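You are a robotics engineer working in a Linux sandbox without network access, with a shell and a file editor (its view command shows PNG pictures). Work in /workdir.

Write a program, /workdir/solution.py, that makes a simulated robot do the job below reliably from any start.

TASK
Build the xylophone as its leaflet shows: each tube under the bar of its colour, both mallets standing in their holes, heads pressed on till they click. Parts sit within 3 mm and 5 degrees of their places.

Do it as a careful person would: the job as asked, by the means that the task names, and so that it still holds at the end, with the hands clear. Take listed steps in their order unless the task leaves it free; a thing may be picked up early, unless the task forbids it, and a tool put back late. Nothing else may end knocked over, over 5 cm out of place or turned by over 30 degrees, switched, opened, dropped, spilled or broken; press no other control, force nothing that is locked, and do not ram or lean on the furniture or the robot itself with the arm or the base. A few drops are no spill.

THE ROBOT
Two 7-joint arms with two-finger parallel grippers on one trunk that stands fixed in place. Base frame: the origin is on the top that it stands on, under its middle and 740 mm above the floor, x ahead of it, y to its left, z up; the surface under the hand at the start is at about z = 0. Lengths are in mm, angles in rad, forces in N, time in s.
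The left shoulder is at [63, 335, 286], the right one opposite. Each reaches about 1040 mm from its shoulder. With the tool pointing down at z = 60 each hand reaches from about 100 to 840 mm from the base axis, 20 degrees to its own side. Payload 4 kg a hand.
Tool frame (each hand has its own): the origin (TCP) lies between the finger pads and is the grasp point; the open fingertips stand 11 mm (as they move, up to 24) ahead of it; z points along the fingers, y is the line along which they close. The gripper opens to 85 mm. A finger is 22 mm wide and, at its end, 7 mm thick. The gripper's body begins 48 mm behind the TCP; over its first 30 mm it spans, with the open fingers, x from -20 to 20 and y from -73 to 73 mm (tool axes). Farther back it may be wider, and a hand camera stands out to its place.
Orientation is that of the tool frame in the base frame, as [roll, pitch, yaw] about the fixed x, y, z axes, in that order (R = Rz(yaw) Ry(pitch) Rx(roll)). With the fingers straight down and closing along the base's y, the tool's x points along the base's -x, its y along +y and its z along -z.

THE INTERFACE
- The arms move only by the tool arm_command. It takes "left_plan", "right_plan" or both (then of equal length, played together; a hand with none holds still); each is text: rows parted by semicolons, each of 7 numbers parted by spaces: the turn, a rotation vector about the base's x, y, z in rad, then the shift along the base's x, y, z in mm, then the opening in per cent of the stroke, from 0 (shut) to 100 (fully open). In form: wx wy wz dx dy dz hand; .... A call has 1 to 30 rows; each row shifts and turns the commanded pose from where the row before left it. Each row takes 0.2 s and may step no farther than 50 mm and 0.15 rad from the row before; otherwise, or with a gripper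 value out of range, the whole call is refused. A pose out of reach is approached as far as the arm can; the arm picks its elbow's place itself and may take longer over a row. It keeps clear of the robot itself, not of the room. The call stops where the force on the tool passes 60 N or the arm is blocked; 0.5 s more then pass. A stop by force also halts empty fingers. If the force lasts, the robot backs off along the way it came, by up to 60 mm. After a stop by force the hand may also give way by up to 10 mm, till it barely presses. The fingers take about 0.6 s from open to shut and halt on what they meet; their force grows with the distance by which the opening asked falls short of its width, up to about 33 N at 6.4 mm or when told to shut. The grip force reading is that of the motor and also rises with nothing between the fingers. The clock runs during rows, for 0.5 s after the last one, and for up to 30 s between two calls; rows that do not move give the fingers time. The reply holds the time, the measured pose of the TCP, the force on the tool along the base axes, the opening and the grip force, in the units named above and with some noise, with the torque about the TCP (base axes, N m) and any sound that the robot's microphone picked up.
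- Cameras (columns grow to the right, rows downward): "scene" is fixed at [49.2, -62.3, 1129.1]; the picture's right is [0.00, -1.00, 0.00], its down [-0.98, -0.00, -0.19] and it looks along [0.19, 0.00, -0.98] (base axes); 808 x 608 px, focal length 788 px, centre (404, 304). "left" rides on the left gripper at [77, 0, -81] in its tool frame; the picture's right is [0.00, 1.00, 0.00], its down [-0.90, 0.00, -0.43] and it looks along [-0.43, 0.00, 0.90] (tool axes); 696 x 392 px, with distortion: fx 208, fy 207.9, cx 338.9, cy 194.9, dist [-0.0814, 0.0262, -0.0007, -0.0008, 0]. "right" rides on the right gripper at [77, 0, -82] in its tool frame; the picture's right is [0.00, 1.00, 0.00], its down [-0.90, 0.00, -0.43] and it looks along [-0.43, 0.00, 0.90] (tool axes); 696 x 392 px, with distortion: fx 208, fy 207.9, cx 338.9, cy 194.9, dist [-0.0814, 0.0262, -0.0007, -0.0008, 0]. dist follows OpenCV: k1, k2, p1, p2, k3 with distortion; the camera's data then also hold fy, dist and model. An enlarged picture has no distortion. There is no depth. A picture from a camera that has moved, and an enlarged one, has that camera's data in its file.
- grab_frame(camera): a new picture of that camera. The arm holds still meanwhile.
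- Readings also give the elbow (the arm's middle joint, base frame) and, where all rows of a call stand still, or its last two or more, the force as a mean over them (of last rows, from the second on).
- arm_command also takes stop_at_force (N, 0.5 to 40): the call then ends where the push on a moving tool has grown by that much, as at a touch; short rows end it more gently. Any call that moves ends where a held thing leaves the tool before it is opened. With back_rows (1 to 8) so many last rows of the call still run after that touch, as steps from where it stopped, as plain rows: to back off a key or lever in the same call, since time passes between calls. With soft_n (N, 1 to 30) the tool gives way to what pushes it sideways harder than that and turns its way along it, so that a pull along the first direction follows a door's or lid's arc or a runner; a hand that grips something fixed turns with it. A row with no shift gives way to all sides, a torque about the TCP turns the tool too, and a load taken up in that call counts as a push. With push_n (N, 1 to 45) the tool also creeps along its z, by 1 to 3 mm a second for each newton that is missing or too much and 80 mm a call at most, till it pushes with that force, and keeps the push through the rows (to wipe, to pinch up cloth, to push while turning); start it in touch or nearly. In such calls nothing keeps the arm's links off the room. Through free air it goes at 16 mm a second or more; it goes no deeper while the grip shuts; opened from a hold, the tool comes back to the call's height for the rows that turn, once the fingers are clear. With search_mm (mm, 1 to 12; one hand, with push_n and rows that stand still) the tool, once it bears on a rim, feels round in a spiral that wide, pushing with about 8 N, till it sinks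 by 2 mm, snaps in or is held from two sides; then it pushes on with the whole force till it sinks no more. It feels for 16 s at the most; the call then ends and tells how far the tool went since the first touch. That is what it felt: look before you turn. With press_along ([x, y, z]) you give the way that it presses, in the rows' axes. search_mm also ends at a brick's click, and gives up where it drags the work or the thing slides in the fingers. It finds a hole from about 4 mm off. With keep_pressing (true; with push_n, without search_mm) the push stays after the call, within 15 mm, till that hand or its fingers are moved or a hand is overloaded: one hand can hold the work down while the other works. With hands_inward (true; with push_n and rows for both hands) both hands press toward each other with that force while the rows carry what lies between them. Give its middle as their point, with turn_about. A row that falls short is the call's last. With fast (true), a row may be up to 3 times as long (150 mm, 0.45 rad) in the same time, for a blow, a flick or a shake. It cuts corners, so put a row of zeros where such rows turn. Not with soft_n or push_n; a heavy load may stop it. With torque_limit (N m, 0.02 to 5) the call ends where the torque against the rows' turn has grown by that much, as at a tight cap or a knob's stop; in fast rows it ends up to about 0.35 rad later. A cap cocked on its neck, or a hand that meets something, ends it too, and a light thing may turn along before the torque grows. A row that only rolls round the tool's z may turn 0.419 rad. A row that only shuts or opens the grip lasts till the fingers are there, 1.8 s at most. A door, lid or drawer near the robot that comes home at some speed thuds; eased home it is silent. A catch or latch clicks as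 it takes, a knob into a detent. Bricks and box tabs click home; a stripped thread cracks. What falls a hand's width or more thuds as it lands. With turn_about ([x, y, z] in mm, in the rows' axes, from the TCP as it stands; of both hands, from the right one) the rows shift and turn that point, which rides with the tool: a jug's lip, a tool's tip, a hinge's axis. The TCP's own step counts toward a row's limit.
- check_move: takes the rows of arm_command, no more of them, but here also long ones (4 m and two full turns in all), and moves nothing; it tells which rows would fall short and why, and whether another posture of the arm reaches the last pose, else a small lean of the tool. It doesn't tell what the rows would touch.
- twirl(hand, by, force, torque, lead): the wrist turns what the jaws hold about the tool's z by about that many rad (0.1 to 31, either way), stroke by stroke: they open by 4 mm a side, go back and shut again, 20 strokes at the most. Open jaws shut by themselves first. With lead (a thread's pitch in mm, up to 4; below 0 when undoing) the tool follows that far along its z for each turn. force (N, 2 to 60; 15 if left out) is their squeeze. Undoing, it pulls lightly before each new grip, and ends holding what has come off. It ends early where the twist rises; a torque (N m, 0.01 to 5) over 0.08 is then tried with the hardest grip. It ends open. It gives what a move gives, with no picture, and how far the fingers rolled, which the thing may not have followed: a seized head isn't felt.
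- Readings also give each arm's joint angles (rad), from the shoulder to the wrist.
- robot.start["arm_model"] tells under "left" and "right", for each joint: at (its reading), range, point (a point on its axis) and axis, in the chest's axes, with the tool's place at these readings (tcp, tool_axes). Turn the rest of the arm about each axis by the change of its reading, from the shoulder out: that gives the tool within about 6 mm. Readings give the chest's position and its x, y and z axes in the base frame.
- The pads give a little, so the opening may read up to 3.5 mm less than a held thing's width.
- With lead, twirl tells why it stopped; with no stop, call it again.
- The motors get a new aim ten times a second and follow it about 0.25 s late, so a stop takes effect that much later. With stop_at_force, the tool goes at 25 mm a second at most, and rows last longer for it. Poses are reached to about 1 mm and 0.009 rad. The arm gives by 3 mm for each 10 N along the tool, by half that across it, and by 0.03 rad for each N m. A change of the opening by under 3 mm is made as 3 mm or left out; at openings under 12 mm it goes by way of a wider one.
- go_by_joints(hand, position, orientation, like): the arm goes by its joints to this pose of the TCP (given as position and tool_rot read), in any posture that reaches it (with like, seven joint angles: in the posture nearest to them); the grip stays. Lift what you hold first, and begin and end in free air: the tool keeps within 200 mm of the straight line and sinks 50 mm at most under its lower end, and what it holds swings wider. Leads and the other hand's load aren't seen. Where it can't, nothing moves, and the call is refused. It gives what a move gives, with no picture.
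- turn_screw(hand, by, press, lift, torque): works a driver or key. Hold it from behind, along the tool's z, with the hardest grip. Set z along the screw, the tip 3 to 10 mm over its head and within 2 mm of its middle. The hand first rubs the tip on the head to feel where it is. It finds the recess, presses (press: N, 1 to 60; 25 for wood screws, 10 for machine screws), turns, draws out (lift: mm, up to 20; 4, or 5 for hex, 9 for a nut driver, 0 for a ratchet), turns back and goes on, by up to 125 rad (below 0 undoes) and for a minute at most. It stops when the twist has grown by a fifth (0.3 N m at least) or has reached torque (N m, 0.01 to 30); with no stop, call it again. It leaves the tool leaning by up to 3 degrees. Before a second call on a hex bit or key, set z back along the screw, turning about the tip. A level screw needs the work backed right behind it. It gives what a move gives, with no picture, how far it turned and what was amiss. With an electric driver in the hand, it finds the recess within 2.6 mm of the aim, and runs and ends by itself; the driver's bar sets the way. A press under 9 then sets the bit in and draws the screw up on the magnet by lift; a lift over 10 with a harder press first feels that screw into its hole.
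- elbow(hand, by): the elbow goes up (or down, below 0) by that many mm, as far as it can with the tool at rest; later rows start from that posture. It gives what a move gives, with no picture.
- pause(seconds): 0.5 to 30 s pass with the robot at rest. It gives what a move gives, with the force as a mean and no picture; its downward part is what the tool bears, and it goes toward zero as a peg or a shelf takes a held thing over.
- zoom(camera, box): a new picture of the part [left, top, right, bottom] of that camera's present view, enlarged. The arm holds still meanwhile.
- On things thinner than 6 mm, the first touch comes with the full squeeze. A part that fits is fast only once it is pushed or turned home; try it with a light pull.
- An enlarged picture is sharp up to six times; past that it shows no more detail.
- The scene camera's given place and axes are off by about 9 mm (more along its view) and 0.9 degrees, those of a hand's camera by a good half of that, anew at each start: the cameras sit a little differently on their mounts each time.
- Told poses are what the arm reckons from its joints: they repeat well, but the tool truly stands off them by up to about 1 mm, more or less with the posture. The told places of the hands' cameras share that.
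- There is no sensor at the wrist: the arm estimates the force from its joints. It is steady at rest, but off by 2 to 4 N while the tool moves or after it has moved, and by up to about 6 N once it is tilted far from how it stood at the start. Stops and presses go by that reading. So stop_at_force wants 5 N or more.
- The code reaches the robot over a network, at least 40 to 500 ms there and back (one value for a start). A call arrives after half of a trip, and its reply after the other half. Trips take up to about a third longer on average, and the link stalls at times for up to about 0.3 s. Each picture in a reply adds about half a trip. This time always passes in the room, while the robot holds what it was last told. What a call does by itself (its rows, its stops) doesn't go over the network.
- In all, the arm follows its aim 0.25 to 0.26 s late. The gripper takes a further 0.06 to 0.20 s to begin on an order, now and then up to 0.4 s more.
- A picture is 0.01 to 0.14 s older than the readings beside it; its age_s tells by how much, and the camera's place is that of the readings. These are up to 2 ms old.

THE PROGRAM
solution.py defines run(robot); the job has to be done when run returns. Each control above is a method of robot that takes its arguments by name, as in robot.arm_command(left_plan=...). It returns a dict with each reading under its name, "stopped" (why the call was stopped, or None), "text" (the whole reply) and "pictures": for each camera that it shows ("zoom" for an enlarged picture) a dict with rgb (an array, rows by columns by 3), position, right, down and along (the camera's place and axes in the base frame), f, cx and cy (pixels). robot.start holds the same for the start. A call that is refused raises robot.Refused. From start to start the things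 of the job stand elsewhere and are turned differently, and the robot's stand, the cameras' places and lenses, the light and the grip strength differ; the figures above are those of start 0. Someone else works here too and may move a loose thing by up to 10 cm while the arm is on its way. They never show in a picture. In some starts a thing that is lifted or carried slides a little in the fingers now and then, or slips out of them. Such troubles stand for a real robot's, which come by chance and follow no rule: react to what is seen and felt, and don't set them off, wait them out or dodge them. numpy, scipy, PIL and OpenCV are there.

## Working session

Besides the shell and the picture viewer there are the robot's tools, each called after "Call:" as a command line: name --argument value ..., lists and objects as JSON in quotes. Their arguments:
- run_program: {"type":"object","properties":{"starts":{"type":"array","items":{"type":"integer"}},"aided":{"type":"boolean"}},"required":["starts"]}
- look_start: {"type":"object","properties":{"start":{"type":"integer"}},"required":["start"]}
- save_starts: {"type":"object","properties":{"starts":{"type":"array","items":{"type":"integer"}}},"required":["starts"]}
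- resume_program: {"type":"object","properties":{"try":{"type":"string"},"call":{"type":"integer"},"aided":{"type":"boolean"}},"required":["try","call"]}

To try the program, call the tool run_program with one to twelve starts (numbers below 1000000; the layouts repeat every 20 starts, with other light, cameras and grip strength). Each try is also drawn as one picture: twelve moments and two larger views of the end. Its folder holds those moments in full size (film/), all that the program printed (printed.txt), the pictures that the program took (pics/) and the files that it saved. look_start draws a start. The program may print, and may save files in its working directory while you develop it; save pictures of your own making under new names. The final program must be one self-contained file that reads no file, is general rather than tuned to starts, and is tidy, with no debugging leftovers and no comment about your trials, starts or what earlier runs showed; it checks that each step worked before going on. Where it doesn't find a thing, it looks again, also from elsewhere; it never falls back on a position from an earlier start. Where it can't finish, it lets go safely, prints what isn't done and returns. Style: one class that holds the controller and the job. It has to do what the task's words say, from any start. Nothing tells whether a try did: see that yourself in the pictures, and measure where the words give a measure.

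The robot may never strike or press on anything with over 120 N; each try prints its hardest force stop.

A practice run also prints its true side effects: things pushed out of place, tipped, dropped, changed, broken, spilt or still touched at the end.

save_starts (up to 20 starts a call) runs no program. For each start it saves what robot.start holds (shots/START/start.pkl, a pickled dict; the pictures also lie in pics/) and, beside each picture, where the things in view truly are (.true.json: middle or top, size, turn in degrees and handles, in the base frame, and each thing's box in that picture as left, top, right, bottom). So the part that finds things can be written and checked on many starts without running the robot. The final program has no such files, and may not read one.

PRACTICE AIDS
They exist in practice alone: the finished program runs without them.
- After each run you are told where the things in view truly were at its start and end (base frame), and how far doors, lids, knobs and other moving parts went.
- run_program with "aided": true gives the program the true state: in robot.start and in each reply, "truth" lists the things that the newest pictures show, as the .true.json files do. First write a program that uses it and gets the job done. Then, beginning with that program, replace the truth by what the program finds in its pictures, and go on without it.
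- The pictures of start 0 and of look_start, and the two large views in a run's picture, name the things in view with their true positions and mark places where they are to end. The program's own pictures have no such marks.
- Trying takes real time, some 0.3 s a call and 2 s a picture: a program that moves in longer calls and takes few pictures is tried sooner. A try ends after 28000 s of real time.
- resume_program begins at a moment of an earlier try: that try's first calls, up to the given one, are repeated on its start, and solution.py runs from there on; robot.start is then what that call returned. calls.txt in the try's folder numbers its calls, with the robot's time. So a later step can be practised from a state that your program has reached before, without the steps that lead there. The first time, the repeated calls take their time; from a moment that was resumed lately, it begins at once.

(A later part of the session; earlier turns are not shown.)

```bash
cd /workdir && ls && cat build.sh && wc -l src/*.py && ls -d */ | head -50
```

```text
ba0.pkl
build.sh
col.py
collect.py
colours.pkl
dev.py
ed.py
ends.py
harness.py
lg.sh
lib.py
mont.py
o1.txt
o2.txt
old
p1.py
p2.py
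p3.py
p4.py
p5.py
p6.py
pics
rect.py
runs
rv.py
shots
sits0.pkl
sits1.pkl
sm.sh
solution.py
src
start0
t1.py
t10.py
t11.py
t12.py
t13.py
t14.py
t15.py
t16.py
t17.py
t18.py
t19.py
t2.py
t20.py
t21.py
t22.py
t23.py
t24.py
t25.py
t26.py
t27.py
t28.py
t29.py
t3.py
t30.py
t31.py
t32.py
t33.py
t34.py
t35.py
t36.py
t37.py
t38.py
t39.py
t4.py
t5.py
t6.py
t7.py
t8.py
t9.py
truth.py
v
view.py
vw.py
#!/bin/bash
cd /workdir; cat src/*.py > lib.py
if [ "$1" = final ]; then cp lib.py solution.py; else cat lib.py harness.py | sed "s/^#INJECT/_INJ=dict($1)/" > solution.py; fi
  205 src/a_geometry.py
  131 src/b_models.py
  226 src/c_vision.py
   32 src/d_map.py
  194 src/d_search.py
  189 src/e_paths.py
  949 src/f_job.py
 1926 total
old/
pics/
runs/
shots/
src/
start0/
v/
```

```bash
cd /workdir && cat src/a_geometry.py src/b_models.py
```

```text
"""Builds the xylophone of the leaflet: tubes, bars, mallet sticks, mallet heads.

Every thing is a model of convex solids and flat circles. The same models serve to find
the things in the hand cameras' pictures, to measure a part between the fingers, and to
draw the height map on which grips and ways are checked. Lengths are in mm, angles in
rad, and a pose is a 4 x 4 matrix.
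"""
from functools import lru_cache
from itertools import chain, product
from types import SimpleNamespace as Record

import cv2
import numpy as np
from scipy.linalg import block_diag
from scipy.ndimage import map_coordinates, maximum_filter1d, uniform_filter
from scipy.optimize import least_squares
from scipy.spatial import ConvexHull
from scipy.spatial.transform import Rotation

DEG = np.pi / 180
UP = np.array([0.0, 0.0, 1.0])
HANDS = ("left", "right")


# ---------------------------------------------------------------- geometry

def pose(position=(0, 0, 0), turn=(0, 0, 0)):
    result = np.eye(4)
    result[:3, :3] = cv2.Rodrigues(np.array(turn, float))[0]
    result[:3, 3] = position
    return result


def pose_from_axes(position, x, y, z):
    result = pose(position)
    result[:3, :3] = Rotation.from_matrix(np.column_stack([x, y, z])).as_matrix()
    return result


def inverse(frame):
    return np.linalg.inv(frame)


def apply(frame, points):
    return np.asarray(points, float) @ frame[:3, :3].T + frame[:3, 3]


def raised(frame, height):
    return pose(height * UP) @ frame


def difference(start, end):
    """The turn and the shift, in base axes, that lead from one pose to another."""
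    turn = Rotation.from_matrix(end[:3, :3] @ start[:3, :3].T).as_rotvec()
    return np.r_[turn, end[:3, 3] - start[:3, 3]]


def alike(first, second, shift, turn=0.3):
    step = difference(first, second)
    return np.linalg.norm(step[:3]) < turn and np.linalg.norm(step[3:]) < shift


def nudged(frame, step, pivot=None):
    """The pose turned about a pivot (by default its origin) and shifted, in base axes."""
    pivot = frame[:3, 3] if pivot is None else pivot
    return pose(pivot + step[3:], step[:3]) @ pose(-pivot) @ frame


def unit(vector):
    return vector / np.linalg.norm(vector, axis=-1, keepdims=True)


def downward(position, yaw, pitch=0.0):
    """A tool pose with the fingers down and the camera on the side given by yaw."""
    return pose(position, yaw * UP) @ pose(turn=(np.pi, 0, 0)) @ pose(turn=(0, pitch, 0))


def circle(radius, centre=(0, 0, 0), count=48):
    angles = np.linspace(0, 2 * np.pi, count, endpoint=False)
    return radius * np.column_stack([np.cos(angles), np.sin(angles), 0 * angles]) + centre


def lathe(*profile, count=48):
    return np.vstack([circle(radius, (0, 0, z), count) for radius, z in profile])


def block(xs, ys, zs):
    return np.array(list(product(xs, ys, zs)), float)


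def prism(xs, corners):
    return np.array([(x, y, z) for x in xs for y, z in corners], float)


def skin(solids, spacing):
    """Points spread over the surface of convex solids."""
    points = []
    for solid in solids:
        for a, b, c in solid[ConvexHull(solid).simplices]:
            count = int(np.linalg.norm([a - b, b - c, c - a], axis=1).max() / spacing) + 1
            i, j = np.triu_indices(count + 1)
            points.append(a + np.outer(i, b - a) / count + np.outer(j - i, c - a) / count)
    points = np.vstack(points)
    corners = np.vstack(solids)
    kept = np.unique(np.round(points / (0.6 * spacing)), axis=0, return_index=True)[1]
    return np.vstack([points[kept], corners])


# ---------------------------------------------------------------- the hand and the arm

STROKE = 85.0
PAD_HALF_WIDTH = 11.0


def finger_tip(gap):
    """How far the fingertips stand ahead of the TCP at an opening."""
    return np.sqrt(57.5 ** 2 - (gap / 2 - 5.5) ** 2) - 33.0


@lru_cache(maxsize=None)
def finger_solids(gap):
    y, tip = gap / 2, finger_tip(gap)
    knuckle = -88 + 0.3 * (STROKE - gap)
    side = [
        block((-11, 11), (y, y + 7.5), (tip - 38, tip)),
        prism((-9, 9), [(y + 5, tip - 5), (y + 12.5, tip - 6), (y + 32, tip - 47),
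                        (y + 2, tip - 47)]),
        prism((-15, 15), [(y + 21, tip - 45), (y + 33, tip - 48), (69, knuckle),
                          (64, knuckle - 8), (30, -88)]),
        prism((-20, 20), [(y + 1, tip - 38), (y + 14, tip - 40), (20, -80), (6, -78)]),
    ]
    return side + [solid * (1, -1, 1) for solid in side]


HAND_BODY = [
    prism((-20, 20), [(-22, -47), (22, -47), (43, -78), (-43, -78), (38, -95), (-38, -95)]),
    lathe((30, -84), (40, -96), (42, -240), (56, -265), (56, -360), count=12),
    block((-59, -30), (-19, 19), (-118, -75)),
    prism((-17, 17), [(60, -87), (84, -75), (101, -106), (77, -119), (35, -126), (35, -112)]
          )[:, [1, 0, 2]],
    block((25, 73), (-47, 47), (-168, -134)),
]
BODY_POINTS = skin(HAND_BODY, 9)


@lru_cache(maxsize=None)
def finger_points(gap):
    return skin(finger_solids(gap), 5)


def hand_points(gap):
    return np.vstack([finger_points(gap), BODY_POINTS])


def read_arm(start, hand):
    """The arm's joints in the base frame, from the model that the robot gives."""
    model = start["arm_model"][hand]
    chest = pose_from_axes(start["chest position"], *start["chest axes"])
    return Record(at=np.array(model["at"]), range=np.array(model["range"]),
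                  points=apply(chest, model["point"]),
                  axes=unit(np.array(model["axis"]) @ chest[:3, :3].T),
                  tool=chest @ pose_from_axes(model["tcp"], *model["tool_axes"]))


def forward(arm, angles):
    """The tool's pose, and each joint's point and axis, at these joint angles."""
    link, points, axes = np.eye(4), [], []
    for point, axis, angle in zip(arm.points, arm.axes, angles - arm.at):
        points.append(apply(link, point))
        axes.append(link[:3, :3] @ axis)
        joint = pose(point, angle * axis)
        joint[:3, 3] -= joint[:3, :3] @ point
        link = link @ joint
    return link @ arm.tool, np.array(points), np.array(axes)


def posture(arm, target):
    """Joint angles that reach a pose with the elbow up and clear of the other arm, or None."""
    wrist = apply(target, (0, 0, -310)) - arm.points[1]
    from_other = apply(target, [(0, 0, -310), (0, 0, -150)])[:, :2] - arm.points[1, :2] * (1, -1)
    if not 265 < np.linalg.norm(wrist) < 722 or np.linalg.norm(from_other, axis=1).min() < 215:
        return None
    heading = np.arctan2(wrist[1], wrist[0]) * arm.axes[0, 2]
    free = [0, 1, 3, 4, 5, 6]
    for swivel in (0, 0.5, -0.5, 1, -1):
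        angles = np.array([heading + swivel, 0.4, swivel, 1.6, 0, 1.1, 0])
        for _ in range(25):
            tool, points, axes = forward(arm, angles)
            error = difference(tool, target) / (1, 1, 1, 300, 300, 300)
            if np.abs(error).max() < 2e-3:
                break
            slopes = np.hstack([axes, np.cross(axes, tool[:3, 3] - points) / 300])[free]
            step = np.linalg.solve(slopes @ slopes.T + 2e-3 * np.eye(6), slopes @ error)
            angles[free] += step * min(1, 0.8 / np.abs(step).max())
        else:
            continue
        if np.cos(angles[4]) < -0.5:
            angles[4:] = angles[4] + np.pi, -angles[5], angles[6] + np.pi
        angles = (angles + np.pi) % (2 * np.pi) - np.pi
        spare = np.minimum(angles - arm.range[:, 0], arm.range[:, 1] - angles)
        if (spare > (0.2, 0.1, 0.1, 0.04, 0.2, 0.06, 0.15)).all() and points[3, 2] > 340:
            return angles
    return None




# ---------------------------------------------------------------- the things

NOTES = ("red", "orange", "yellow", "green", "blue")
TUBE_HEIGHTS = (75, 66, 58, 48, 42)
BAR_LENGTHS = (190, 179, 168, 157, 146)
RING_PLACES = (105, 63, 21, -21, -63)
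MALLET_HOLES = ((32, -115), (-32, -115))
PIN_SHARE = 0.276
PLATE_TOP, RAIL_TOP, PIN_TOP = 76.0, 94.0, 113.0
COLLAR, BAR_THICKNESS, HEAD_HEIGHT = 12.0, 12.0, 23.0
STICK_LENGTH, HANDLE_LENGTH = 170.0, 70.0
HOLE_DEPTH, SOCKET_DEPTH = 45.0, 13.5


def solid(points, colour=None):
    return Record(points=points, colour=colour)


def mark(points, colour=None, outside=False):
    """A level outline, anticlockwise from above, and the colour that it bounds."""
    return Record(points=points, colour=colour, outside=outside)


def tube_model(colour, height):
    neck = height - COLLAR
    return Record(
        kind="tube", colour=colour, height=height, width=30.0,
        feet=[(0, 0, 0)], entry=4.0, drops=(0, 4, 9, 15),
        solids=[solid(lathe((13.9, neck), (14.7, neck + 1), (14.7, height - 1), (13.9, height))),
                solid(lathe((10.8, 0), (12.3, 2), (12.3, neck)))],
        marks=[mark(circle(10.9, (0, 0, height)), "dark")])


def bar_model(colour, length):
    top = BAR_THICKNESS
    holes = [(side * PIN_SHARE * length, 0, top) for side in (-1, 1)]
    return Record(
        kind="bar", colour=colour, length=length, width=28.0,
        feet=holes, entry=2.2, drops=(0, 3, 6),
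        solids=[solid(block((-length / 2, length / 2), (-14, 14), (0, top)), "rosewood")],
        marks=[mark(circle(8, (0, 0, top)), colour)] + [mark(circle(2.8, hole)) for hole in holes])


def stick_model():
    end = STICK_LENGTH
    return Record(
        kind="stick", colour="black", length=end, width=7.0,
        feet=[(0, 0, 0)], entry=4.0, drops=(0, 8),
        solids=[solid(lathe((4, 0), (5.35, 2), (5.35, HANDLE_LENGTH)), "black"),
                solid(lathe((3.25, HANDLE_LENGTH), (3.25, end - 2), (2.3, end)))],
        marks=[])


def head_model():
    top = HEAD_HEIGHT
    return Record(
        kind="head", colour="white", height=top, width=25.0,
        feet=[(0, 0, 0)], entry=3.0, drops=(0,),
        solids=[solid(lathe((11, 0), (12.5, 2), (12.5, top - 3), (10, top)))],
        marks=[mark(circle(11.8, (0, 0, top - 1)), "white")])


def frame_model():
    solids = [solid(block((-65, 65), (-135, 135), (0, PLATE_TOP)), "beech")]
    marks = [mark(circle(6.25, (x, y, PLATE_TOP)), "dark") for x, y in MALLET_HOLES]
    for colour, y in zip(NOTES, RING_PLACES):
        marks += [mark(circle(19, (0, y, PLATE_TOP)), colour),
                  mark(circle(14.66, (0, y, PLATE_TOP)), colour, outside=True)]
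    for side in (-1, 1):
        pins = np.array([(side * PIN_SHARE * length, y, 0)
                         for length, y in zip(BAR_LENGTHS, RING_PLACES)])
        along = unit(pins[0] - pins[-1])
        across = 5.5 * np.cross(along, UP)
        first, last = pins[0] + 20 * along, pins[-1] - 20 * along
        strip = np.array([first + across, first - across, last - across, last + across])
        marks.append(mark(strip + RAIL_TOP * UP, "black"))
        solids.append(solid(np.vstack([strip + PLATE_TOP * UP, strip + RAIL_TOP * UP])))
        solids += [solid(lathe((2.5, RAIL_TOP), (2.5, PIN_TOP), count=8) + pin) for pin in pins]
    return Record(kind="frame", solids=solids, marks=marks)


def rest_model():
    beams = [solid(block((x - 5, x + 5), (-42, 42), (0, 21))) for x in (-52, 52)]
    return Record(kind="rest", solids=[solid(block((-60, 60), (-42, 42), (0, 5)))] + beams)


def leaflet_model():
    """The leaning sheet, with its origin in the middle of its foot."""
    sheet = np.array([(x, y, z) for x, z in ((0, 2), (193, 265)) for y in (-210, 210)], float)
    return Record(kind="leaflet", solids=[solid(sheet, "white")], marks=[])


FRAME, REST, LEAFLET = frame_model(), rest_model(), leaflet_model()
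LEAFLET_STEPS = [block((x, 200), (-210, 210), (0, 1.37 * (x + 8))) for x in range(0, 193, 8)]


def kit():
    """The parts in the leaflet's order, each with its seat and how deep it goes in there."""
    def part(name, model, seat, depth, base=None):
        return Record(name=name, model=model, seat=pose(seat), depth=depth, base=base, pose=None,
                      last_seen=None, seated=False, failures=[], setbacks=0)

    tubes = [part(f"{colour} tube", tube_model(colour, height), (0, y, PLATE_TOP + COLLAR - height), height - COLLAR)
             for colour, height, y in zip(NOTES, TUBE_HEIGHTS, RING_PLACES)]
    bars = [part(f"{colour} bar", bar_model(colour, length), (0, y, RAIL_TOP), PIN_TOP - RAIL_TOP)
            for colour, length, y in zip(NOTES, BAR_LENGTHS, RING_PLACES)]
    stick, head = stick_model(), head_model()
    sticks = [part(f"{order} stick", stick, (x, y, PLATE_TOP - HOLE_DEPTH), HOLE_DEPTH)
              for order, (x, y) in zip(("first", "second"), MALLET_HOLES)]
    heads = [part(base.name.replace("stick", "head"), head,
                  apply(base.seat, (0, 0, STICK_LENGTH - SOCKET_DEPTH)), SOCKET_DEPTH, base)
             for base in sticks]
    return tubes[::-1], bars[::-1], sticks, heads


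def frame_under(bars):
    """The frame as it looks with these bars on it: their dots show instead of the rings."""
    dots = [mark(apply(bar.seat, bar.model.marks[0].points), bar.model.colour) for bar in bars]
    rest = [part for part in FRAME.marks if all(part.colour != dot.colour for dot in dots)]
    return Record(kind="frame", solids=FRAME.solids, marks=dots + rest)


def placed_solids(model, placed):
    return [apply(placed, part.points) for part in model.solids]


def middle_of(model, placed):
    """The middle of a part's first solid."""
    return apply(placed, model.solids[0].points.mean(axis=0))
```

```bash
cd /workdir && cat src/c_vision.py src/d_map.py src/d_search.py
```

```text
# ---------------------------------------------------------------- pictures

TABLE_TINT = (0.13, 0.25)

# Each colour is a region in r = log(R/G), y = log(G/B) and the log of the relative
# brightness v; its terms are all positive inside the region.
COLOUR_RULES = {
    "red": lambda r, y, v: (r - 0.42, 0.3 * r - y, y + 0.2),
    "orange": lambda r, y, v: (r - 0.36, r - 0.22 - 0.4 * y, y - 0.1 - 0.35 * r),
    "yellow": lambda r, y, v: (y - 0.35 - r, r + 0.1, y - 0.46),
    "green": lambda r, y, v: (-0.1 - r, y),
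    "blue": lambda r, y, v: (0.1 - r, -0.22 - y),
    "rosewood": lambda r, y, v: (r - y + 0.02, r - 0.06, y + 0.25),
    "beech": lambda r, y, v: (r - 0.23, y - 0.6 * r, 0.35 + r - y),
    "black": lambda r, y, v: (0.14 - r + 0.3 * np.maximum(-v - 0.8, 0), r + 0.3,
                              0.16 - y + 0.3 * np.maximum(-v - 0.8, 0), y + 0.35, (-0.3 - v) / 3),
    "white": lambda r, y, v: (0.2 - 0.5 * r - y, 0.16 - r, r + 0.15, y + 0.2, (v + 0.8) / 3),
}


def tints(image):
    logs = np.log(cv2.GaussianBlur(image, (0, 0), 1.0) + 6)
    return logs[..., 0] - logs[..., 1], logs[..., 1] - logs[..., 2], logs.mean(axis=2)


def colour_cast(views):
    """How far a camera shifts the tints, judged by the commonest one: the table's."""
    samples = np.hstack([np.reshape(tints(view.image[::4, ::4])[:2], (2, -1)) for view in views]).T
    mode = np.median(samples, axis=0)
    for radius in (0.15, 0.1, 0.06, 0.06):
        mode = np.median(samples[np.linalg.norm(samples - mode, axis=1) < radius], axis=0)
    return mode - TABLE_TINT


def make_view(picture, lens, tool, gap):
    """A picture with its camera's corrected pose and a mask of what the fingers leave free."""
    view = Record(image=cv2.GaussianBlur(picture["rgb"].astype(np.float32), (0, 0), 0.7),
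                  tool=tool, camera=tool @ lens.mount, lens=lens, likeness={},
                  focal=picture["f"], middle=np.array([picture["cx"], picture["cy"]]) - 0.5)
    view.free = np.zeros(view.image.shape[:2], np.float32)
    view.free[3:-3, 3:-3] = 1
    hand = finger_solids(round(gap)) + [HAND_BODY[0] - 5 * UP]
    return masked(view, [apply(view.tool, points) for points in hand])


def masked(view, solids):
    """The view without what these solids hide."""
    free = view.free.copy()
    for points in solids:
        hull = cv2.convexHull(project(view, points).astype(np.int32))
        cv2.fillConvexPoly(free, hull, 0)
        cv2.polylines(free, [hull], True, 0, int(view.focal / 40))
    return Record(**{**vars(view), "free": free})


def project(view, points):
    seen = (points - view.camera[:3, 3]) @ view.camera[:3, :3]
    return view.focal * seen[..., :2] / np.maximum(seen[..., 2:], 5) + view.middle


def on_level(view, pixels, height):
    """Where the rays through these pixels meet a level plane."""
    rays = np.insert((pixels - view.middle) / view.focal, 2, 1, axis=-1) @ view.camera[:3, :3].T
    eye = view.camera[:3, 3]
    return eye + rays * (height - eye[2]) / np.minimum(rays[..., 2:], -0.05)


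def sample(image, pixels):
    if not pixels.size:
        return np.zeros(pixels.shape[:-1] + image.shape[2:])
    grid = np.atleast_3d(pixels.T).T.astype(np.float32) if pixels.ndim == 2 else pixels
    values = cv2.remap(image, grid.astype(np.float32), None, cv2.INTER_LINEAR)
    return values.reshape(pixels.shape[:-1] + image.shape[2:])


def likeness(view, colour):
    """For each pixel, from 0 to 1, how well it has a colour; glare may cut off orange's red."""
    if colour not in view.likeness:
        r, y, v = tints(view.image)
        v = v - np.percentile(v[::4, ::4], 65)
        if colour == "dark":
            values = -v / 1.4
        else:
            r, y = r - view.lens.cast[0], y - view.lens.cast[1]
            reds = [r, r + 0.22 * (view.image[..., 0] > 246)] if colour == "orange" else [r]
            margins = [np.min(COLOUR_RULES[colour](red, y, v), axis=0) for red in reds]
            values = 0.5 + 0.5 * np.tanh(np.max(margins, axis=0) / 0.07)
        view.likeness[colour] = values.astype(np.float32)
    return view.likeness[colour]


def facing(view, placed, flat):
    """Whether a mark is turned far enough toward the camera to show its colour."""
    return unit(view.camera[:3, 3] - apply(placed, flat.points.mean(axis=0))) @ placed[:3, 2] > 0.25


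def contour(view, model, placed, heights=None):
    """Points on the model's edges that a view should show, with outward normals in pixels."""
    drawn = [part for part in model.solids if model.kind != "frame" or part.colour]
    shapes = [project(view, apply(placed, part.points)).astype(np.float32) for part in drawn]
    orders = [cv2.convexHull(shape, returnPoints=False).ravel() for shape in shapes]
    loops = [(part.points[order], part.colour, 1, part) for part, order in zip(drawn, orders)]
    for part in model.marks:
        if facing(view, placed, part):
            loops.append((part.points, part.colour, 1 if part.outside else -1, None))
    found = []
    for loop, (corners, colour, sense, owner) in enumerate(loops):
        corners = np.vstack([corners, corners[:1]])
        steps = np.diff(project(view, apply(placed, corners)), axis=0)
        run = np.r_[0, np.cumsum(np.linalg.norm(steps, axis=1) + 1e-6)]
        count = int(np.clip(run[-1] / 6, 12, 160))
        at = np.interp((np.arange(count) + 0.5) * run[-1] / count, run, np.arange(len(run)))
        edge = at.astype(int)
        points = corners[edge] + (at - edge)[:, None] * (corners[edge + 1] - corners[edge])
        pixels = project(view, apply(placed, points))
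        kept = np.ones(count, bool)
        for part, shape, order in zip(drawn, shapes, orders):
            if owner is not None and part is not owner:
                kept &= ~within(shape[order], pixels)
        normals = sense * unit(steps[edge][:, ::-1] * (1, -1) + 1e-9)
        weights = np.full(count, (0.5 if not colour else 1 if owner else 1.5) / np.sqrt(count))
        columns = points, pixels, normals, np.full(count, colour or ""), weights, np.full(count, loop)
        found.append([column[kept] for column in columns])
    points, pixels, normals, colours, weights, loops = map(np.concatenate, zip(*found))
    shown = sample(view.free, pixels) > 0.99
    if heights is not None:
        shown &= in_sight(heights, apply(placed, points), view.camera[:3, 3])
    return Record(points=points[shown], pixels=pixels[shown], normals=normals[shown],
                  colours=colours[shown], weights=weights[shown], loops=loops[shown],
                  share=weights[shown].sum() / (weights.sum() + 1e-9))


def within(polygon, pixels):
    sides = np.roll(polygon, -1, axis=0) - polygon
    offsets = pixels[:, None] - polygon
    left = sides[:, 0] * offsets[..., 1] - sides[:, 1] * offsets[..., 0]
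    return (left > -1.5 * np.linalg.norm(sides, axis=1)).all(axis=1)


def across(edges, offsets):
    return edges.pixels[:, None] + edges.normals[:, None] * np.asarray(offsets)[:, None]


def colour_profiles(view, edges, offsets):
    """For each edge point, the likeness of its own colour along its normal."""
    lines = across(edges, offsets)
    profiles = np.zeros(lines.shape[:2])
    for colour in set(edges.colours) - {""}:
        own = edges.colours == colour
        profiles[own] = sample(likeness(view, colour), lines[own])
    return profiles


def find_edges(view, edges, reach, by_colour=False, by_contrast=True):
    """For each edge point, the offset in pixels of the picture's edge, and its strength."""
    offsets = np.linspace(-reach, reach, 2 * int(max(reach / 1.2, 6)) + 1)
    inner, outer = (sample(view.image, across(edges, offsets + side)) for side in (-1, 1))
    steps = np.linalg.norm(inner - outer, axis=2) / (np.linalg.norm(inner + outer, axis=2) + 150)
    steps *= 33 * by_contrast
    if by_colour:
        inner, outer = (colour_profiles(view, edges, offsets + side) for side in (-2, 2))
        steps = np.where(edges.colours[:, None] == "", steps, 2 * (inner - outer))
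    steps *= sample(view.free, across(edges, offsets))
    best = np.argmax(steps * np.exp(-0.5 * (offsets / reach) ** 2), axis=1).clip(1, len(offsets) - 2)
    before, peak, after = (steps[np.arange(len(best)), best + k] for k in (-1, 0, 1))
    bend = np.minimum(before - 2 * peak + after, -1e-6)
    gaps = offsets[best] + np.clip(0.5 * (before - after) / bend, -1, 1) * (offsets[1] - offsets[0])
    return gaps, np.clip(peak - 0.25, 0, 1) * (np.abs(gaps) < 0.95 * reach)


def fit(views, model, guess, spread, reach, heights=None, axes=None):
    """The pose at which a model's edges lie on those of the pictures.

    The guess may be off by `spread`: three turns and three shifts in the frame `axes`.
    Edges are sought up to `reach` mm from it, first by colour and at last by contrast.
    """
    axes = pose(guess[:3, 3]) if axes is None else axes
    spread, state = np.asarray(spread, float), np.zeros(6)
    rest = inverse(axes) @ guess
    scales = [view.focal / np.linalg.norm(guess[:3, 3] - view.camera[:3, 3]) for view in views]
    stages = [reach, reach, reach / 2, reach / 4, 0, 0]
    for stage in stages:
        placed = axes @ pose(state[3:], state[:3]) @ rest
        slopes, swells, gaps, weights = [], [], [], []
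        for view, scale in zip(views, scales):
            edges = contour(view, model, placed, heights)
            if len(edges.points) < 8:
                continue
            width = max(stage * scale, 4) if stage else max(0.8 * scale, 3)
            gap, strength = find_edges(view, edges, width, by_colour=stage > 0, by_contrast=stage < 3)
            moved = [project(view, apply(axes @ pose(s[3:], s[:3]) @ rest, edges.points))
                     for s in state + 1e-4 * np.eye(6)]
            slopes.append(((moved - edges.pixels) * edges.normals).sum(axis=2).T / 1e-4 / width)
            swells.append((edges.loops[:, None] == np.unique(edges.loops)) * (0.5 + 0.15 * scale) / width)
            gaps.append(gap / width)
            weights.append(strength)
        if not gaps:
            break
        slopes = np.hstack([np.vstack(slopes) * spread, block_diag(*swells)])
        gaps, weights, step = np.hstack(gaps), np.hstack(weights), np.zeros(slopes.shape[1])
        pull = np.r_[state / spread, step[6:]]
        for tolerance in (1, 0.5, 0.3, 0.2):
            trust = 3 * weights / (1 + ((gaps - slopes @ step) / tolerance) ** 2)
            step = np.linalg.solve((slopes.T * trust) @ slopes + np.eye(len(step)),
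                                   (slopes.T * trust) @ gaps - pull)
        state = state + step[:6] * spread
    return axes @ pose(state[3:], state[:3]) @ rest


def agreement(view, model, placed, heights=None):
    """How well a picture bears out a pose (0 to 1), and what share of the edges it can show."""
    edges = contour(view, model, placed, heights)
    if len(edges.points) < 12:
        return 0.0, 0.0
    depth = max(2.5, 1.2 * view.focal / np.linalg.norm(placed[:3, 3] - view.camera[:3, 3]))
    inside, outside = colour_profiles(view, edges, (-depth, depth)).T
    gap, strength = find_edges(view, edges, depth + 1)
    sharp = strength * (np.abs(gap) < 0.7 * depth)
    step = np.clip((inside - outside) / 0.45, -1, 1)
    support = np.where(edges.colours == "", sharp, 0.6 * step + 0.4 * sharp * (step > -0.2))
    score, dot = np.average(support, weights=edges.weights), edges.loops == 1
    if model.kind == "bar" and dot.sum() > 8:
        score = min(score, 0.15 + 2 * support[dot].mean())
    return float(score), edges.share


# ---------------------------------------------------------------- the height map

MAP_CORNER = np.array([-350.0, -1200.0])
MAP_SHAPE = (2200, 1400)


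def height_map(solids, margin=0):
    """The height of the highest solid over each square millimetre, widened by a margin."""
    heights = np.zeros(MAP_SHAPE, np.float32)
    for points in sorted(solids, key=lambda points: points[:, 2].max()):
        hull = cv2.convexHull(np.round(points[:, :2] - MAP_CORNER).astype(np.int32))
        top = float(points[:, 2].max())
        cv2.fillConvexPoly(heights, hull, top)
        if margin:
            cv2.polylines(heights, [hull], True, top, 2 * margin)
    return heights


def height_under(heights, points):
    cells = np.round(points[..., :2] - MAP_CORNER).astype(int)
    return heights[cells[..., 1].clip(0, MAP_SHAPE[0] - 1), cells[..., 0].clip(0, MAP_SHAPE[1] - 1)]


def headroom(heights, points):
    return float((points[:, 2] - height_under(heights, points)).min())


def in_sight(heights, points, eye):
    rays = points[:, None] + unit(eye - points)[:, None] * np.geomspace(4, 220, 64)[:, None]
    return (rays[..., 2] > height_under(heights, rays) - 1).all(axis=1)


# ---------------------------------------------------------------- finding things

LEVEL = (1e-4, 1e-4, 0.3, 25, 25, 0.2)
CELL = 5.0


def blobs(view, colour, area, height):
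    """The middles, on a level plane, of the patches of a colour whose area is in a range."""
    middles = []
    for threshold in (0.4, 0.85):
        mask = ((likeness(view, colour) > threshold) & (view.free > 0)).astype(np.uint8)
        _, _, sizes, pixels = cv2.connectedComponentsWithStats(mask)
        for size, pixel in zip(sizes[1:, cv2.CC_STAT_AREA], pixels[1:]):
            middle = on_level(view, pixel, height)
            depth = (middle - view.camera[:3, 3]) @ view.camera[:3, 2]
            if (area[0] < size * (depth / view.focal) ** 2 < area[1]
                    and all(np.linalg.norm(middle - other) > 5 for other in middles)):
                middles.append(middle)
    return middles


def frame_guesses(view):
    """Frame poses at which two coloured patches are rings, or the dots of bars over them."""
    for height in (PLATE_TOP, RAIL_TOP + BAR_THICKNESS):
        patches = [(place, middle) for colour, place in zip(NOTES, RING_PLACES)
                   for middle in blobs(view, colour, (70, 1100), height)]
        for (first, start), (second, end) in product(patches, patches):
            if first > second + 50 and abs(np.linalg.norm(start - end) / (first - second) - 1) < 0.08:
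                along = unit(start - end)
                yield pose_from_axes((start - first * along) * (1, 1, 0), np.cross(along, UP), along, UP)


def resting(model):
    """How a part is laid out: the pose that has a patch of it over the origin, and that patch."""
    def way(point, height, turn, colour, area, spread=LEVEL):
        return Record(pose=pose(height * UP, turn) @ pose(-np.array(point, float)), height=height,
                      colour=colour, area=area, spread=spread)

    if model.kind == "bar":
        return way((0, 0, BAR_THICKNESS), BAR_THICKNESS, (0, 0, 0), model.colour, (60, 400))
    if model.kind == "stick":
        return way((0, 0, HANDLE_LENGTH / 2), 19, (0, 90 * DEG, 0), "black", (350, 1400))
    colour, least = ("dark", 80) if model.kind == "tube" else ("white", 200)
    return way((0, 0, model.height), model.height, (0, 0, 0), colour, (least, 900),
               (1e-4, 1e-4, 1e-4, 25, 25, 0.2))


def at_rest(model, placed):
    """Whether a part is as it was laid out, rather than as it may be after a fall."""
    usual = resting(model).pose
    slopes = np.arccos(np.clip([placed[2, 2], usual[2, 2]], -1, 1))
    heights = [middle_of(model, frame)[2] for frame in (placed, usual)]
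    return np.ptp(slopes) < (0.1 if model.kind == "stick" else 0.05) and np.ptp(heights) < 3.5


def core(piece):
    """Points well inside a solid or a mark."""
    middle = piece.points.mean(axis=0)
    points = piece.points[::1 + len(piece.points) // 24]
    return np.vstack([middle + share * (points - middle) for share in (0.3, 0.55, 0.8)])


def fill(view, colour, points, weights=1.0):
    """How little a picture lacks a colour at a set of points, or at each of several sets."""
    pixels = project(view, points)
    weights = weights * sample(view.free, pixels)
    lack = (1 - sample(likeness(view, colour), pixels)) * weights
    return 1 - lack.sum(axis=-1) / (weights.sum(axis=-1) + 0.1)


def cover(view, model, placed, heights=None):
    """How well a part's main solid and its coloured marks are filled with their colours."""
    shown = [flat for flat in model.marks if flat.colour == model.colour and facing(view, placed, flat)]
    fills = []
    for piece in [model.solids[0], *shown]:
        points = apply(placed, core(piece))
        weights = 1.0 if heights is None else in_sight(heights, points, view.camera[:3, 3])
        fills.append(fill(view, piece.colour or model.colour, points, weights))
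    return float(min(fills))


def support(views, model, placed, heights):
    """How well pictures bear out a part's edges and colours, and what share of it they can show."""
    scores, shares = np.transpose([agreement(view, model, placed, heights) for view in views])
    covers = np.array([cover(view, model, placed, heights) for view in views])
    return np.average(scores * np.minimum(1, covers / 0.65), weights=shares + 1e-6), shares.max()


def sightings(view, model, heights):
    """The poses at which a picture may show a part at rest, each with its support."""
    way, found = resting(model), []
    for middle in blobs(view, way.colour, way.area, way.height):
        if not in_sight(heights, middle[None], view.camera[:3, 3])[0]:
            continue
        yaws = np.arange(0, 180, 7.5) * DEG if way.spread[2] > 0.01 else (0,)
        best = max((pose(middle * (1, 1, 0), yaw * UP) for yaw in yaws),
                   key=lambda option: cover(view, model, option @ way.pose))
        if cover(view, model, best @ way.pose) < 0.3:
            continue
        for turn in (0, np.pi) if model.kind == "stick" else (0,):
            placed = fit([view], model, best @ pose(turn=turn * UP) @ way.pose, way.spread, 10,
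                         heights, pose(middle))
            found.append((*support([view], model, placed, heights), placed))
    return found


def evidence(views, colours, points, known, heights):
    """How many pictures show a colour at each point that the known solids do not account for,
    less those that lack it there."""
    shown, votes = [], np.zeros(points.shape[:-1])
    for view in views:
        like = np.max([likeness(view, colour) for colour in colours], axis=0)
        worth = np.where(like > 0.4, masked(view, known).free, -1) * view.free
        shown.append(sample(worth, project(view, points)))
    some = np.max(shown, axis=0) > 0
    for view, worth in zip(views, shown):
        worth[some] *= in_sight(heights, points[some], view.camera[:3, 3])
        votes += worth
    return votes


def rods(votes, points, length):
    """Poses whose x axis, over a length, runs through the cells of a grid that have most votes."""
    cloud = points[votes > 1.5]
    if len(cloud) < 20:
        return []
    generator = np.random.default_rng(0)
    middles, others = cloud[generator.integers(len(cloud), size=(2, 40000))]
    spans = np.linalg.norm(others - middles, axis=1)
    near = (spans > 0.25 * length) & (spans < length)
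    axes = unit(others[near] - middles[near])
    middles = middles[near] + axes * generator.uniform(0, 0.6 * length, (len(axes), 1))
    line = middles[:, None] + axes[:, None] * np.linspace(-0.47, 0.47, 20)[:, None] * length
    cells = np.moveaxis(line - points[0, 0, 0], -1, 0) / CELL
    sums = map_coordinates(uniform_filter(votes, 3), cells, order=1, cval=-1).mean(axis=1)
    found = []
    while len(found) < 7 and sums.max(initial=0) > 0.3:
        best = np.argmax(sums)
        side = unit(np.cross(UP, axes[best]) + 1e-6)
        found.append(pose_from_axes(middles[best], axes[best], side, np.cross(axes[best], side)))
        sums[(np.linalg.norm(middles - middles[best], axis=1) < 22) & (np.abs(axes @ axes[best]) > 0.985)] = 0
    return found


def tumble_guesses(model, body, rod):
    """The poses to try for a part whose main body lies about a rod, or about its middle if it is short."""
    if model.kind == "bar":
        options = [rod @ pose(turn=(roll * DEG, 0, 0)) for roll in range(0, 360, 45)]
    elif model.kind == "stick":
        options = [rod @ pose(turn=(0, side * 90 * DEG, 0)) for side in (-1, 1)]
    else:
        ways = [(0, 0), (0, 180), *product(range(0, 360, 30), (90,))]
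        options = [pose(rod[:3, 3], yaw * DEG * UP) @ pose(turn=(0, slope * DEG, 0)) for yaw, slope in ways]
    return [option @ pose(-body.points.mean(axis=0)) for option in options]


def marking(views, model, placed):
    """How far the pictures speak for or against the mark that tells which way up a part is."""
    flat = Record(kind="mark", solids=[], marks=model.marks[:1])
    scores = [agreement(view, flat, placed) for view in views if flat.marks and facing(view, placed, flat.marks[0])]
    return max((score - 0.35 for score, share in scores if share > 0.5), default=0)


def tumbles(views, model, spot, known, heights):
    """The poses near a spot at which pictures from several sides may show a part that has fallen."""
    body = model.solids[0 if model.kind != "tube" else 1]
    colours = {model.colour, body.colour or model.colour}
    grid = np.mgrid[-220:220:CELL, -220:220:CELL, CELL / 2:170:CELL]
    points = np.moveaxis(grid, 0, -1) + spot * (1, 1, 0)
    votes = evidence(views, colours, points.reshape(-1, *points.shape[2:]), known, heights)
    votes = votes.reshape(points.shape[:-1]) * (points[..., 2] > height_under(heights, points) + 2)
    votes[points[..., 0] < 0] = -1
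    shell = skin([piece.points for piece in model.solids], 6)
    found = []
    for rod in rods(votes, points, np.ptp(body.points, axis=0).max()):
        for placed in tumble_guesses(model, body, rod):
            spread = (0.04, 0.15, 0.15, 12, 8, 8) if model.kind in ("bar", "stick") else (0.2, 0.2, 0.2, 8, 8, 8)
            for reach in (12, 5, 3):
                placed = fit(views, model, placed, spread, reach, heights, rod)
            score, share = support(views, model, placed, heights)
            fresh = evidence(views, colours, apply(placed, core(body))[None], known, heights).mean()
            afloat = abs(headroom(heights, apply(placed, shell)))
            if score > 0.4 and share > 0.4 and fresh > 0.3 and afloat < 25:
                found.append((score + 0.35 * marking(views, model, placed) - 0.015 * np.clip(afloat - 4, 0, 10),
                              placed))
    return found


def on_table(model, placed):
    """A measured pose, set on the table if it all but touches it."""
    lowest = np.vstack(placed_solids(model, placed))[:, 2].min()
    return raised(placed, -lowest) if lowest < 3 else placed
```

```bash
cd /workdir && cat src/e_paths.py
```

```text
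# ---------------------------------------------------------------- ways

def tilt_and_spin(tool):
    """A tool pose's orientation as a spin about the vertical, followed by a tilt."""
    axis = np.cross(-UP, tool[:3, 2])
    tilt = axis / np.sinc(np.arccos(np.clip(-tool[2, 2], -1, 1)) / np.pi)
    upright = pose(turn=-tilt) @ tool
    return tilt, np.arctan2(upright[1, 0], upright[0, 0])


def sweep(shoulder, start, end, wrist_turn):
    """Poses from start to end that keep off the shoulder, the last joint turning as given."""
    wrists = [apply(tool, (0, 0, -150)) - shoulder for tool in (start, end)]
    (first_tilt, first_spin), (last_tilt, last_spin) = tilt_and_spin(start), tilt_and_spin(end)
    swing = np.linalg.norm([*(last_tilt - first_tilt), wrist_turn])
    count = int(min(max(np.linalg.norm(wrists[1] - wrists[0]) / 40, swing / 0.26), 24)) + 1
    line = np.linspace(*wrists, count + 1)
    radii = np.linalg.norm(line[:, :2], axis=1, keepdims=True)
    line[:, :2] *= np.maximum(1, min(radii[0], radii[-1], 320) / radii)
    headings = np.unwrap(np.arctan2(line[:, 1], line[:, 0]))
    twist = last_spin - first_spin - (headings[-1] - headings[0])
    twist -= 2 * np.pi * np.round((twist + wrist_turn) / (2 * np.pi))
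    spins = first_spin + headings - headings[0] + np.linspace(0, twist, count + 1)
    tilts = np.linspace(first_tilt, last_tilt, count + 1)
    return [pose(shoulder + wrist, tilt) @ downward((0, 0, 0), spin) @ pose((0, 0, 150))
            for wrist, tilt, spin in zip(line, tilts, spins)]


def plan_rows(poses, gap, stride=46.0, turn=0.14):
    """The rows of an arm plan that leads through these poses in steps no longer than given."""
    rows = []
    for start, end in zip(poses, poses[1:]):
        step = difference(start, end)
        count = int(max(np.linalg.norm(step[:3]) / turn, np.linalg.norm(step[3:]) / stride)) + 1
        numbers = np.r_[step / count, np.clip(100 * gap / STROKE, 0, 100)]
        rows += [" ".join(f"{number:.5f}" for number in numbers)] * count
    return rows


def zoom_box(lens, tool, points):
    """The box in a hand camera's picture that holds these points."""
    seen = apply(inverse(tool @ lens.mount), points)
    slopes = seen[:, :2] / np.maximum(seen[:, 2:], 0.5 * np.linalg.norm(seen, axis=1)[:, None])
    squares = (slopes ** 2).sum(axis=1, keepdims=True)
    pixels = lens.middle + lens.focal * slopes * (1 + lens.bend[0] * squares
                                                  + lens.bend[1] * squares ** 2)
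    low, high = pixels.min(axis=0), pixels.max(axis=0)
    half = lens.size / 2 * np.clip(((high - low) / lens.size).max(), 0.18, 0.6)
    middle = np.clip((low + high) / 2, half + 2, lens.size - half - 2)
    return np.r_[middle - half, middle + half].astype(int).tolist()


def read_lens(picture, tool):
    camera = pose_from_axes(*(picture[key] for key in ("position", "right", "down", "along")))
    return Record(mount=inverse(tool) @ camera, cast=(0, 0), sure=False,
                  focal=picture["f"], middle=np.array([picture["cx"], picture["cy"]]),
                  bend=picture["dist"], size=np.array(picture["rgb"].shape[1::-1]))


def mount_correction(views, frames):
    """The camera's offset on its mount that makes one level frame of those seen in the views."""
    points = np.vstack([part.points[::6] for part in FRAME.marks])
    targets = [project(view, apply(frame, points)) for view, frame in zip(views, frames)]
    shown = [sample(view.free, pixels) > 0.5 for view, pixels in zip(views, targets)]

    def errors(state):
        world = apply(pose((*state[6:8], 0), state[8] * UP) @ levelled(frames[0]), points)
        gaps = []
        for view, target, kept in zip(views, targets, shown):
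            trial = Record(camera=view.camera @ pose(state[3:6], state[:3]), focal=view.focal,
                           middle=view.middle)
            scale = np.linalg.norm(world.mean(axis=0) - view.camera[:3, 3]) / view.focal
            gaps.append((project(trial, world) - target)[kept].ravel() * scale / np.sqrt(kept.sum()))
        return np.r_[np.concatenate(gaps), 10 * state[:3], 0.02 * state[3:6]]

    result = least_squares(errors, np.zeros(9), x_scale="jac")
    return pose(result.x[3:6], result.x[:3]), np.sqrt(2 * result.cost / len(views))


def levelled(frame):
    return pose(frame[:3, 3] * (1, 1, 0), np.arctan2(frame[1, 0], frame[0, 0]) * UP)


# ---------------------------------------------------------------- grips

MARGINS = (0, 2, 5, 9)  # room round other things, and what a grip costs that leaves less
CROWDING_COSTS = (np.inf, 7.0, 1.5, 0.5)


def grip_at(point, bite, pitch, width, cost):
    """A grip whose fingertips reach past a point of the part by the bite."""
    tool = downward(point, 0, pitch * DEG) @ pose((0, 0, bite - finger_tip(width)))
    return Record(pose=tool, width=width, cost=cost)


def bar_grips(model):
    """The ways to hold a bar, from each of its four long faces."""
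    end, found = model.length / 2 - 12, []
    for quarter, x, pitch in product(range(4), (0, 30, -30, 55, -55, end, -end),
                                     (0, -20, 20, -40, 40, -55, 55)):
        width, height = (model.width, BAR_THICKNESS)[::(-1) ** quarter]
        z = height / 2 - 9 + 6 * np.cos(pitch * DEG) + PAD_HALF_WIDTH * abs(np.sin(pitch * DEG))
        cost = abs(x) / 70 + (abs(pitch) + max(pitch, 0)) / 50 + 1.5 * (pitch > 20)
        grip = grip_at((x, 0, z), 6, pitch, width, cost)
        grip.pose = pose(BAR_THICKNESS / 2 * UP, (quarter * 90 * DEG, 0, 0)) @ grip.pose
        found.append(grip)
    return found


def grips(model):
    """The ways to hold a part, best first: the tool's pose in the part's frame, width and cost."""
    if model.kind == "bar":
        found = bar_grips(model)
    elif model.kind == "stick":
        found = [grip_at(z * UP, 5, pitch, model.width, abs(z - 105) / 30 + abs(pitch + 45) / 20)
                 for z in (105, 95, 115) for pitch in (-45, -55, -35, -65, -75, -90)]
        found.append(grip_at(90 * UP, 2.5, -90, model.width, 3))
    else:
        bite = 7.0 if model.kind == "tube" else 9.0
        found = [grip_at((model.height - 5) * UP, bite, pitch, model.width,
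                         abs(pitch) / 40 + max(pitch, 0) / 20)
                 for pitch in (0, -12, 12, -25, 25, -40, 40, -55)]
        found.append(grip_at((model.height - 8) * UP, 4, -55, model.width, 2))
    return sorted(found, key=lambda grip: grip.cost)


def tipped(model):
    """Poses from which a bar that is let go falls flat, dot up, and those in which it stays over."""
    end, side = model.length / 2, model.width / 2
    ways = [((-end, 0, 0), (0, -slope, 0)) for slope in (45, 55, 65)]
    ways += [((0, -side, 0), (45, 0, 0)), ((0, 0, 0), (90, 0, 0)), ((0, 0, 0), (180, 0, 0))]
    return [on_table(model, pose(edge, np.multiply(turn, DEG)) @ pose(np.negative(edge)))
            for edge, turn in ways]


def spins(model):
    """The turns about its own z axis that leave a part as it is."""
    return [pose(turn=angle * DEG * UP) for angle in range(0, 360, 180 if model.kind == "bar" else 15)]


def crowding(maps, tool, gaps):
    """What it costs to have the hand at a pose, by how near it comes to other things."""
    points = apply(tool, np.vstack([hand_points(round(gaps[0]))]
                                   + [finger_points(round(gap)) for gap in gaps[1:]]))
    points[:, 2] -= 0.06 * np.maximum(np.linalg.norm(points - tool[:3, 3], axis=1) - 35, 0)
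    for heights, cost in zip(maps, CROWDING_COSTS):
        if headroom(heights, points) < 0.8:
            return cost
    return 0.0


def strain(arm, tool):
    """What it costs an arm to have its tool at a pose, by its reach and the turn of its wrist."""
    x, y, z = apply(tool, (0, 0, -310)) - arm.points[1]
    twist = np.angle(np.exp(1j * (tilt_and_spin(tool)[1] - np.arctan2(y, x))))
    reach = np.linalg.norm((x, y, z))
    return 0.08 * twist ** 2 + (max(reach - 600, 360 - reach, 0) / 100) ** 2


def mistrust(part, tool):
    """What a tool pose costs for being like those with which the work on a part went wrong."""
    return 2.5 * sum(alike(tool, failure.tool, 25) for failure in part.failures)


def cheapest(arm, options, height):
    """Of the options for a tool pose, the cheapest that the arm reaches, also higher up."""
    costs = [option.cost + strain(arm, option.tool) for option in options]
    for index in np.argsort(costs)[:14]:
        tool = options[index].tool
        if np.isfinite(costs[index]) and all(
                posture(arm, raised(tool, lift)) is not None for lift in (0, height)):
            return Record(**{**vars(options[index]), "cost": costs[index]})
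    return None


def centred(model, grip):
    """A grip as it is once the closing pads have squared the part up between them."""
    part = inverse(grip)
    if model.kind == "bar":
        wrong = max(part[:3, 1], part[:3, 2], key=lambda side: abs(side[1]))
        right = np.array([0, np.sign(wrong[1]), 0])
    else:
        wrong, right = part[:3, 2], unit(part[:3, 2] * (1, 0, 1))
    axis = part[:3, 0 if model.kind == "bar" else 2]
    middle = middle_of(model, part)
    held = middle + axis * ((18 * UP - middle) @ axis)
    return inverse(nudged(part, np.r_[np.cross(wrong, right), 0, -held[1], 0], held))
```

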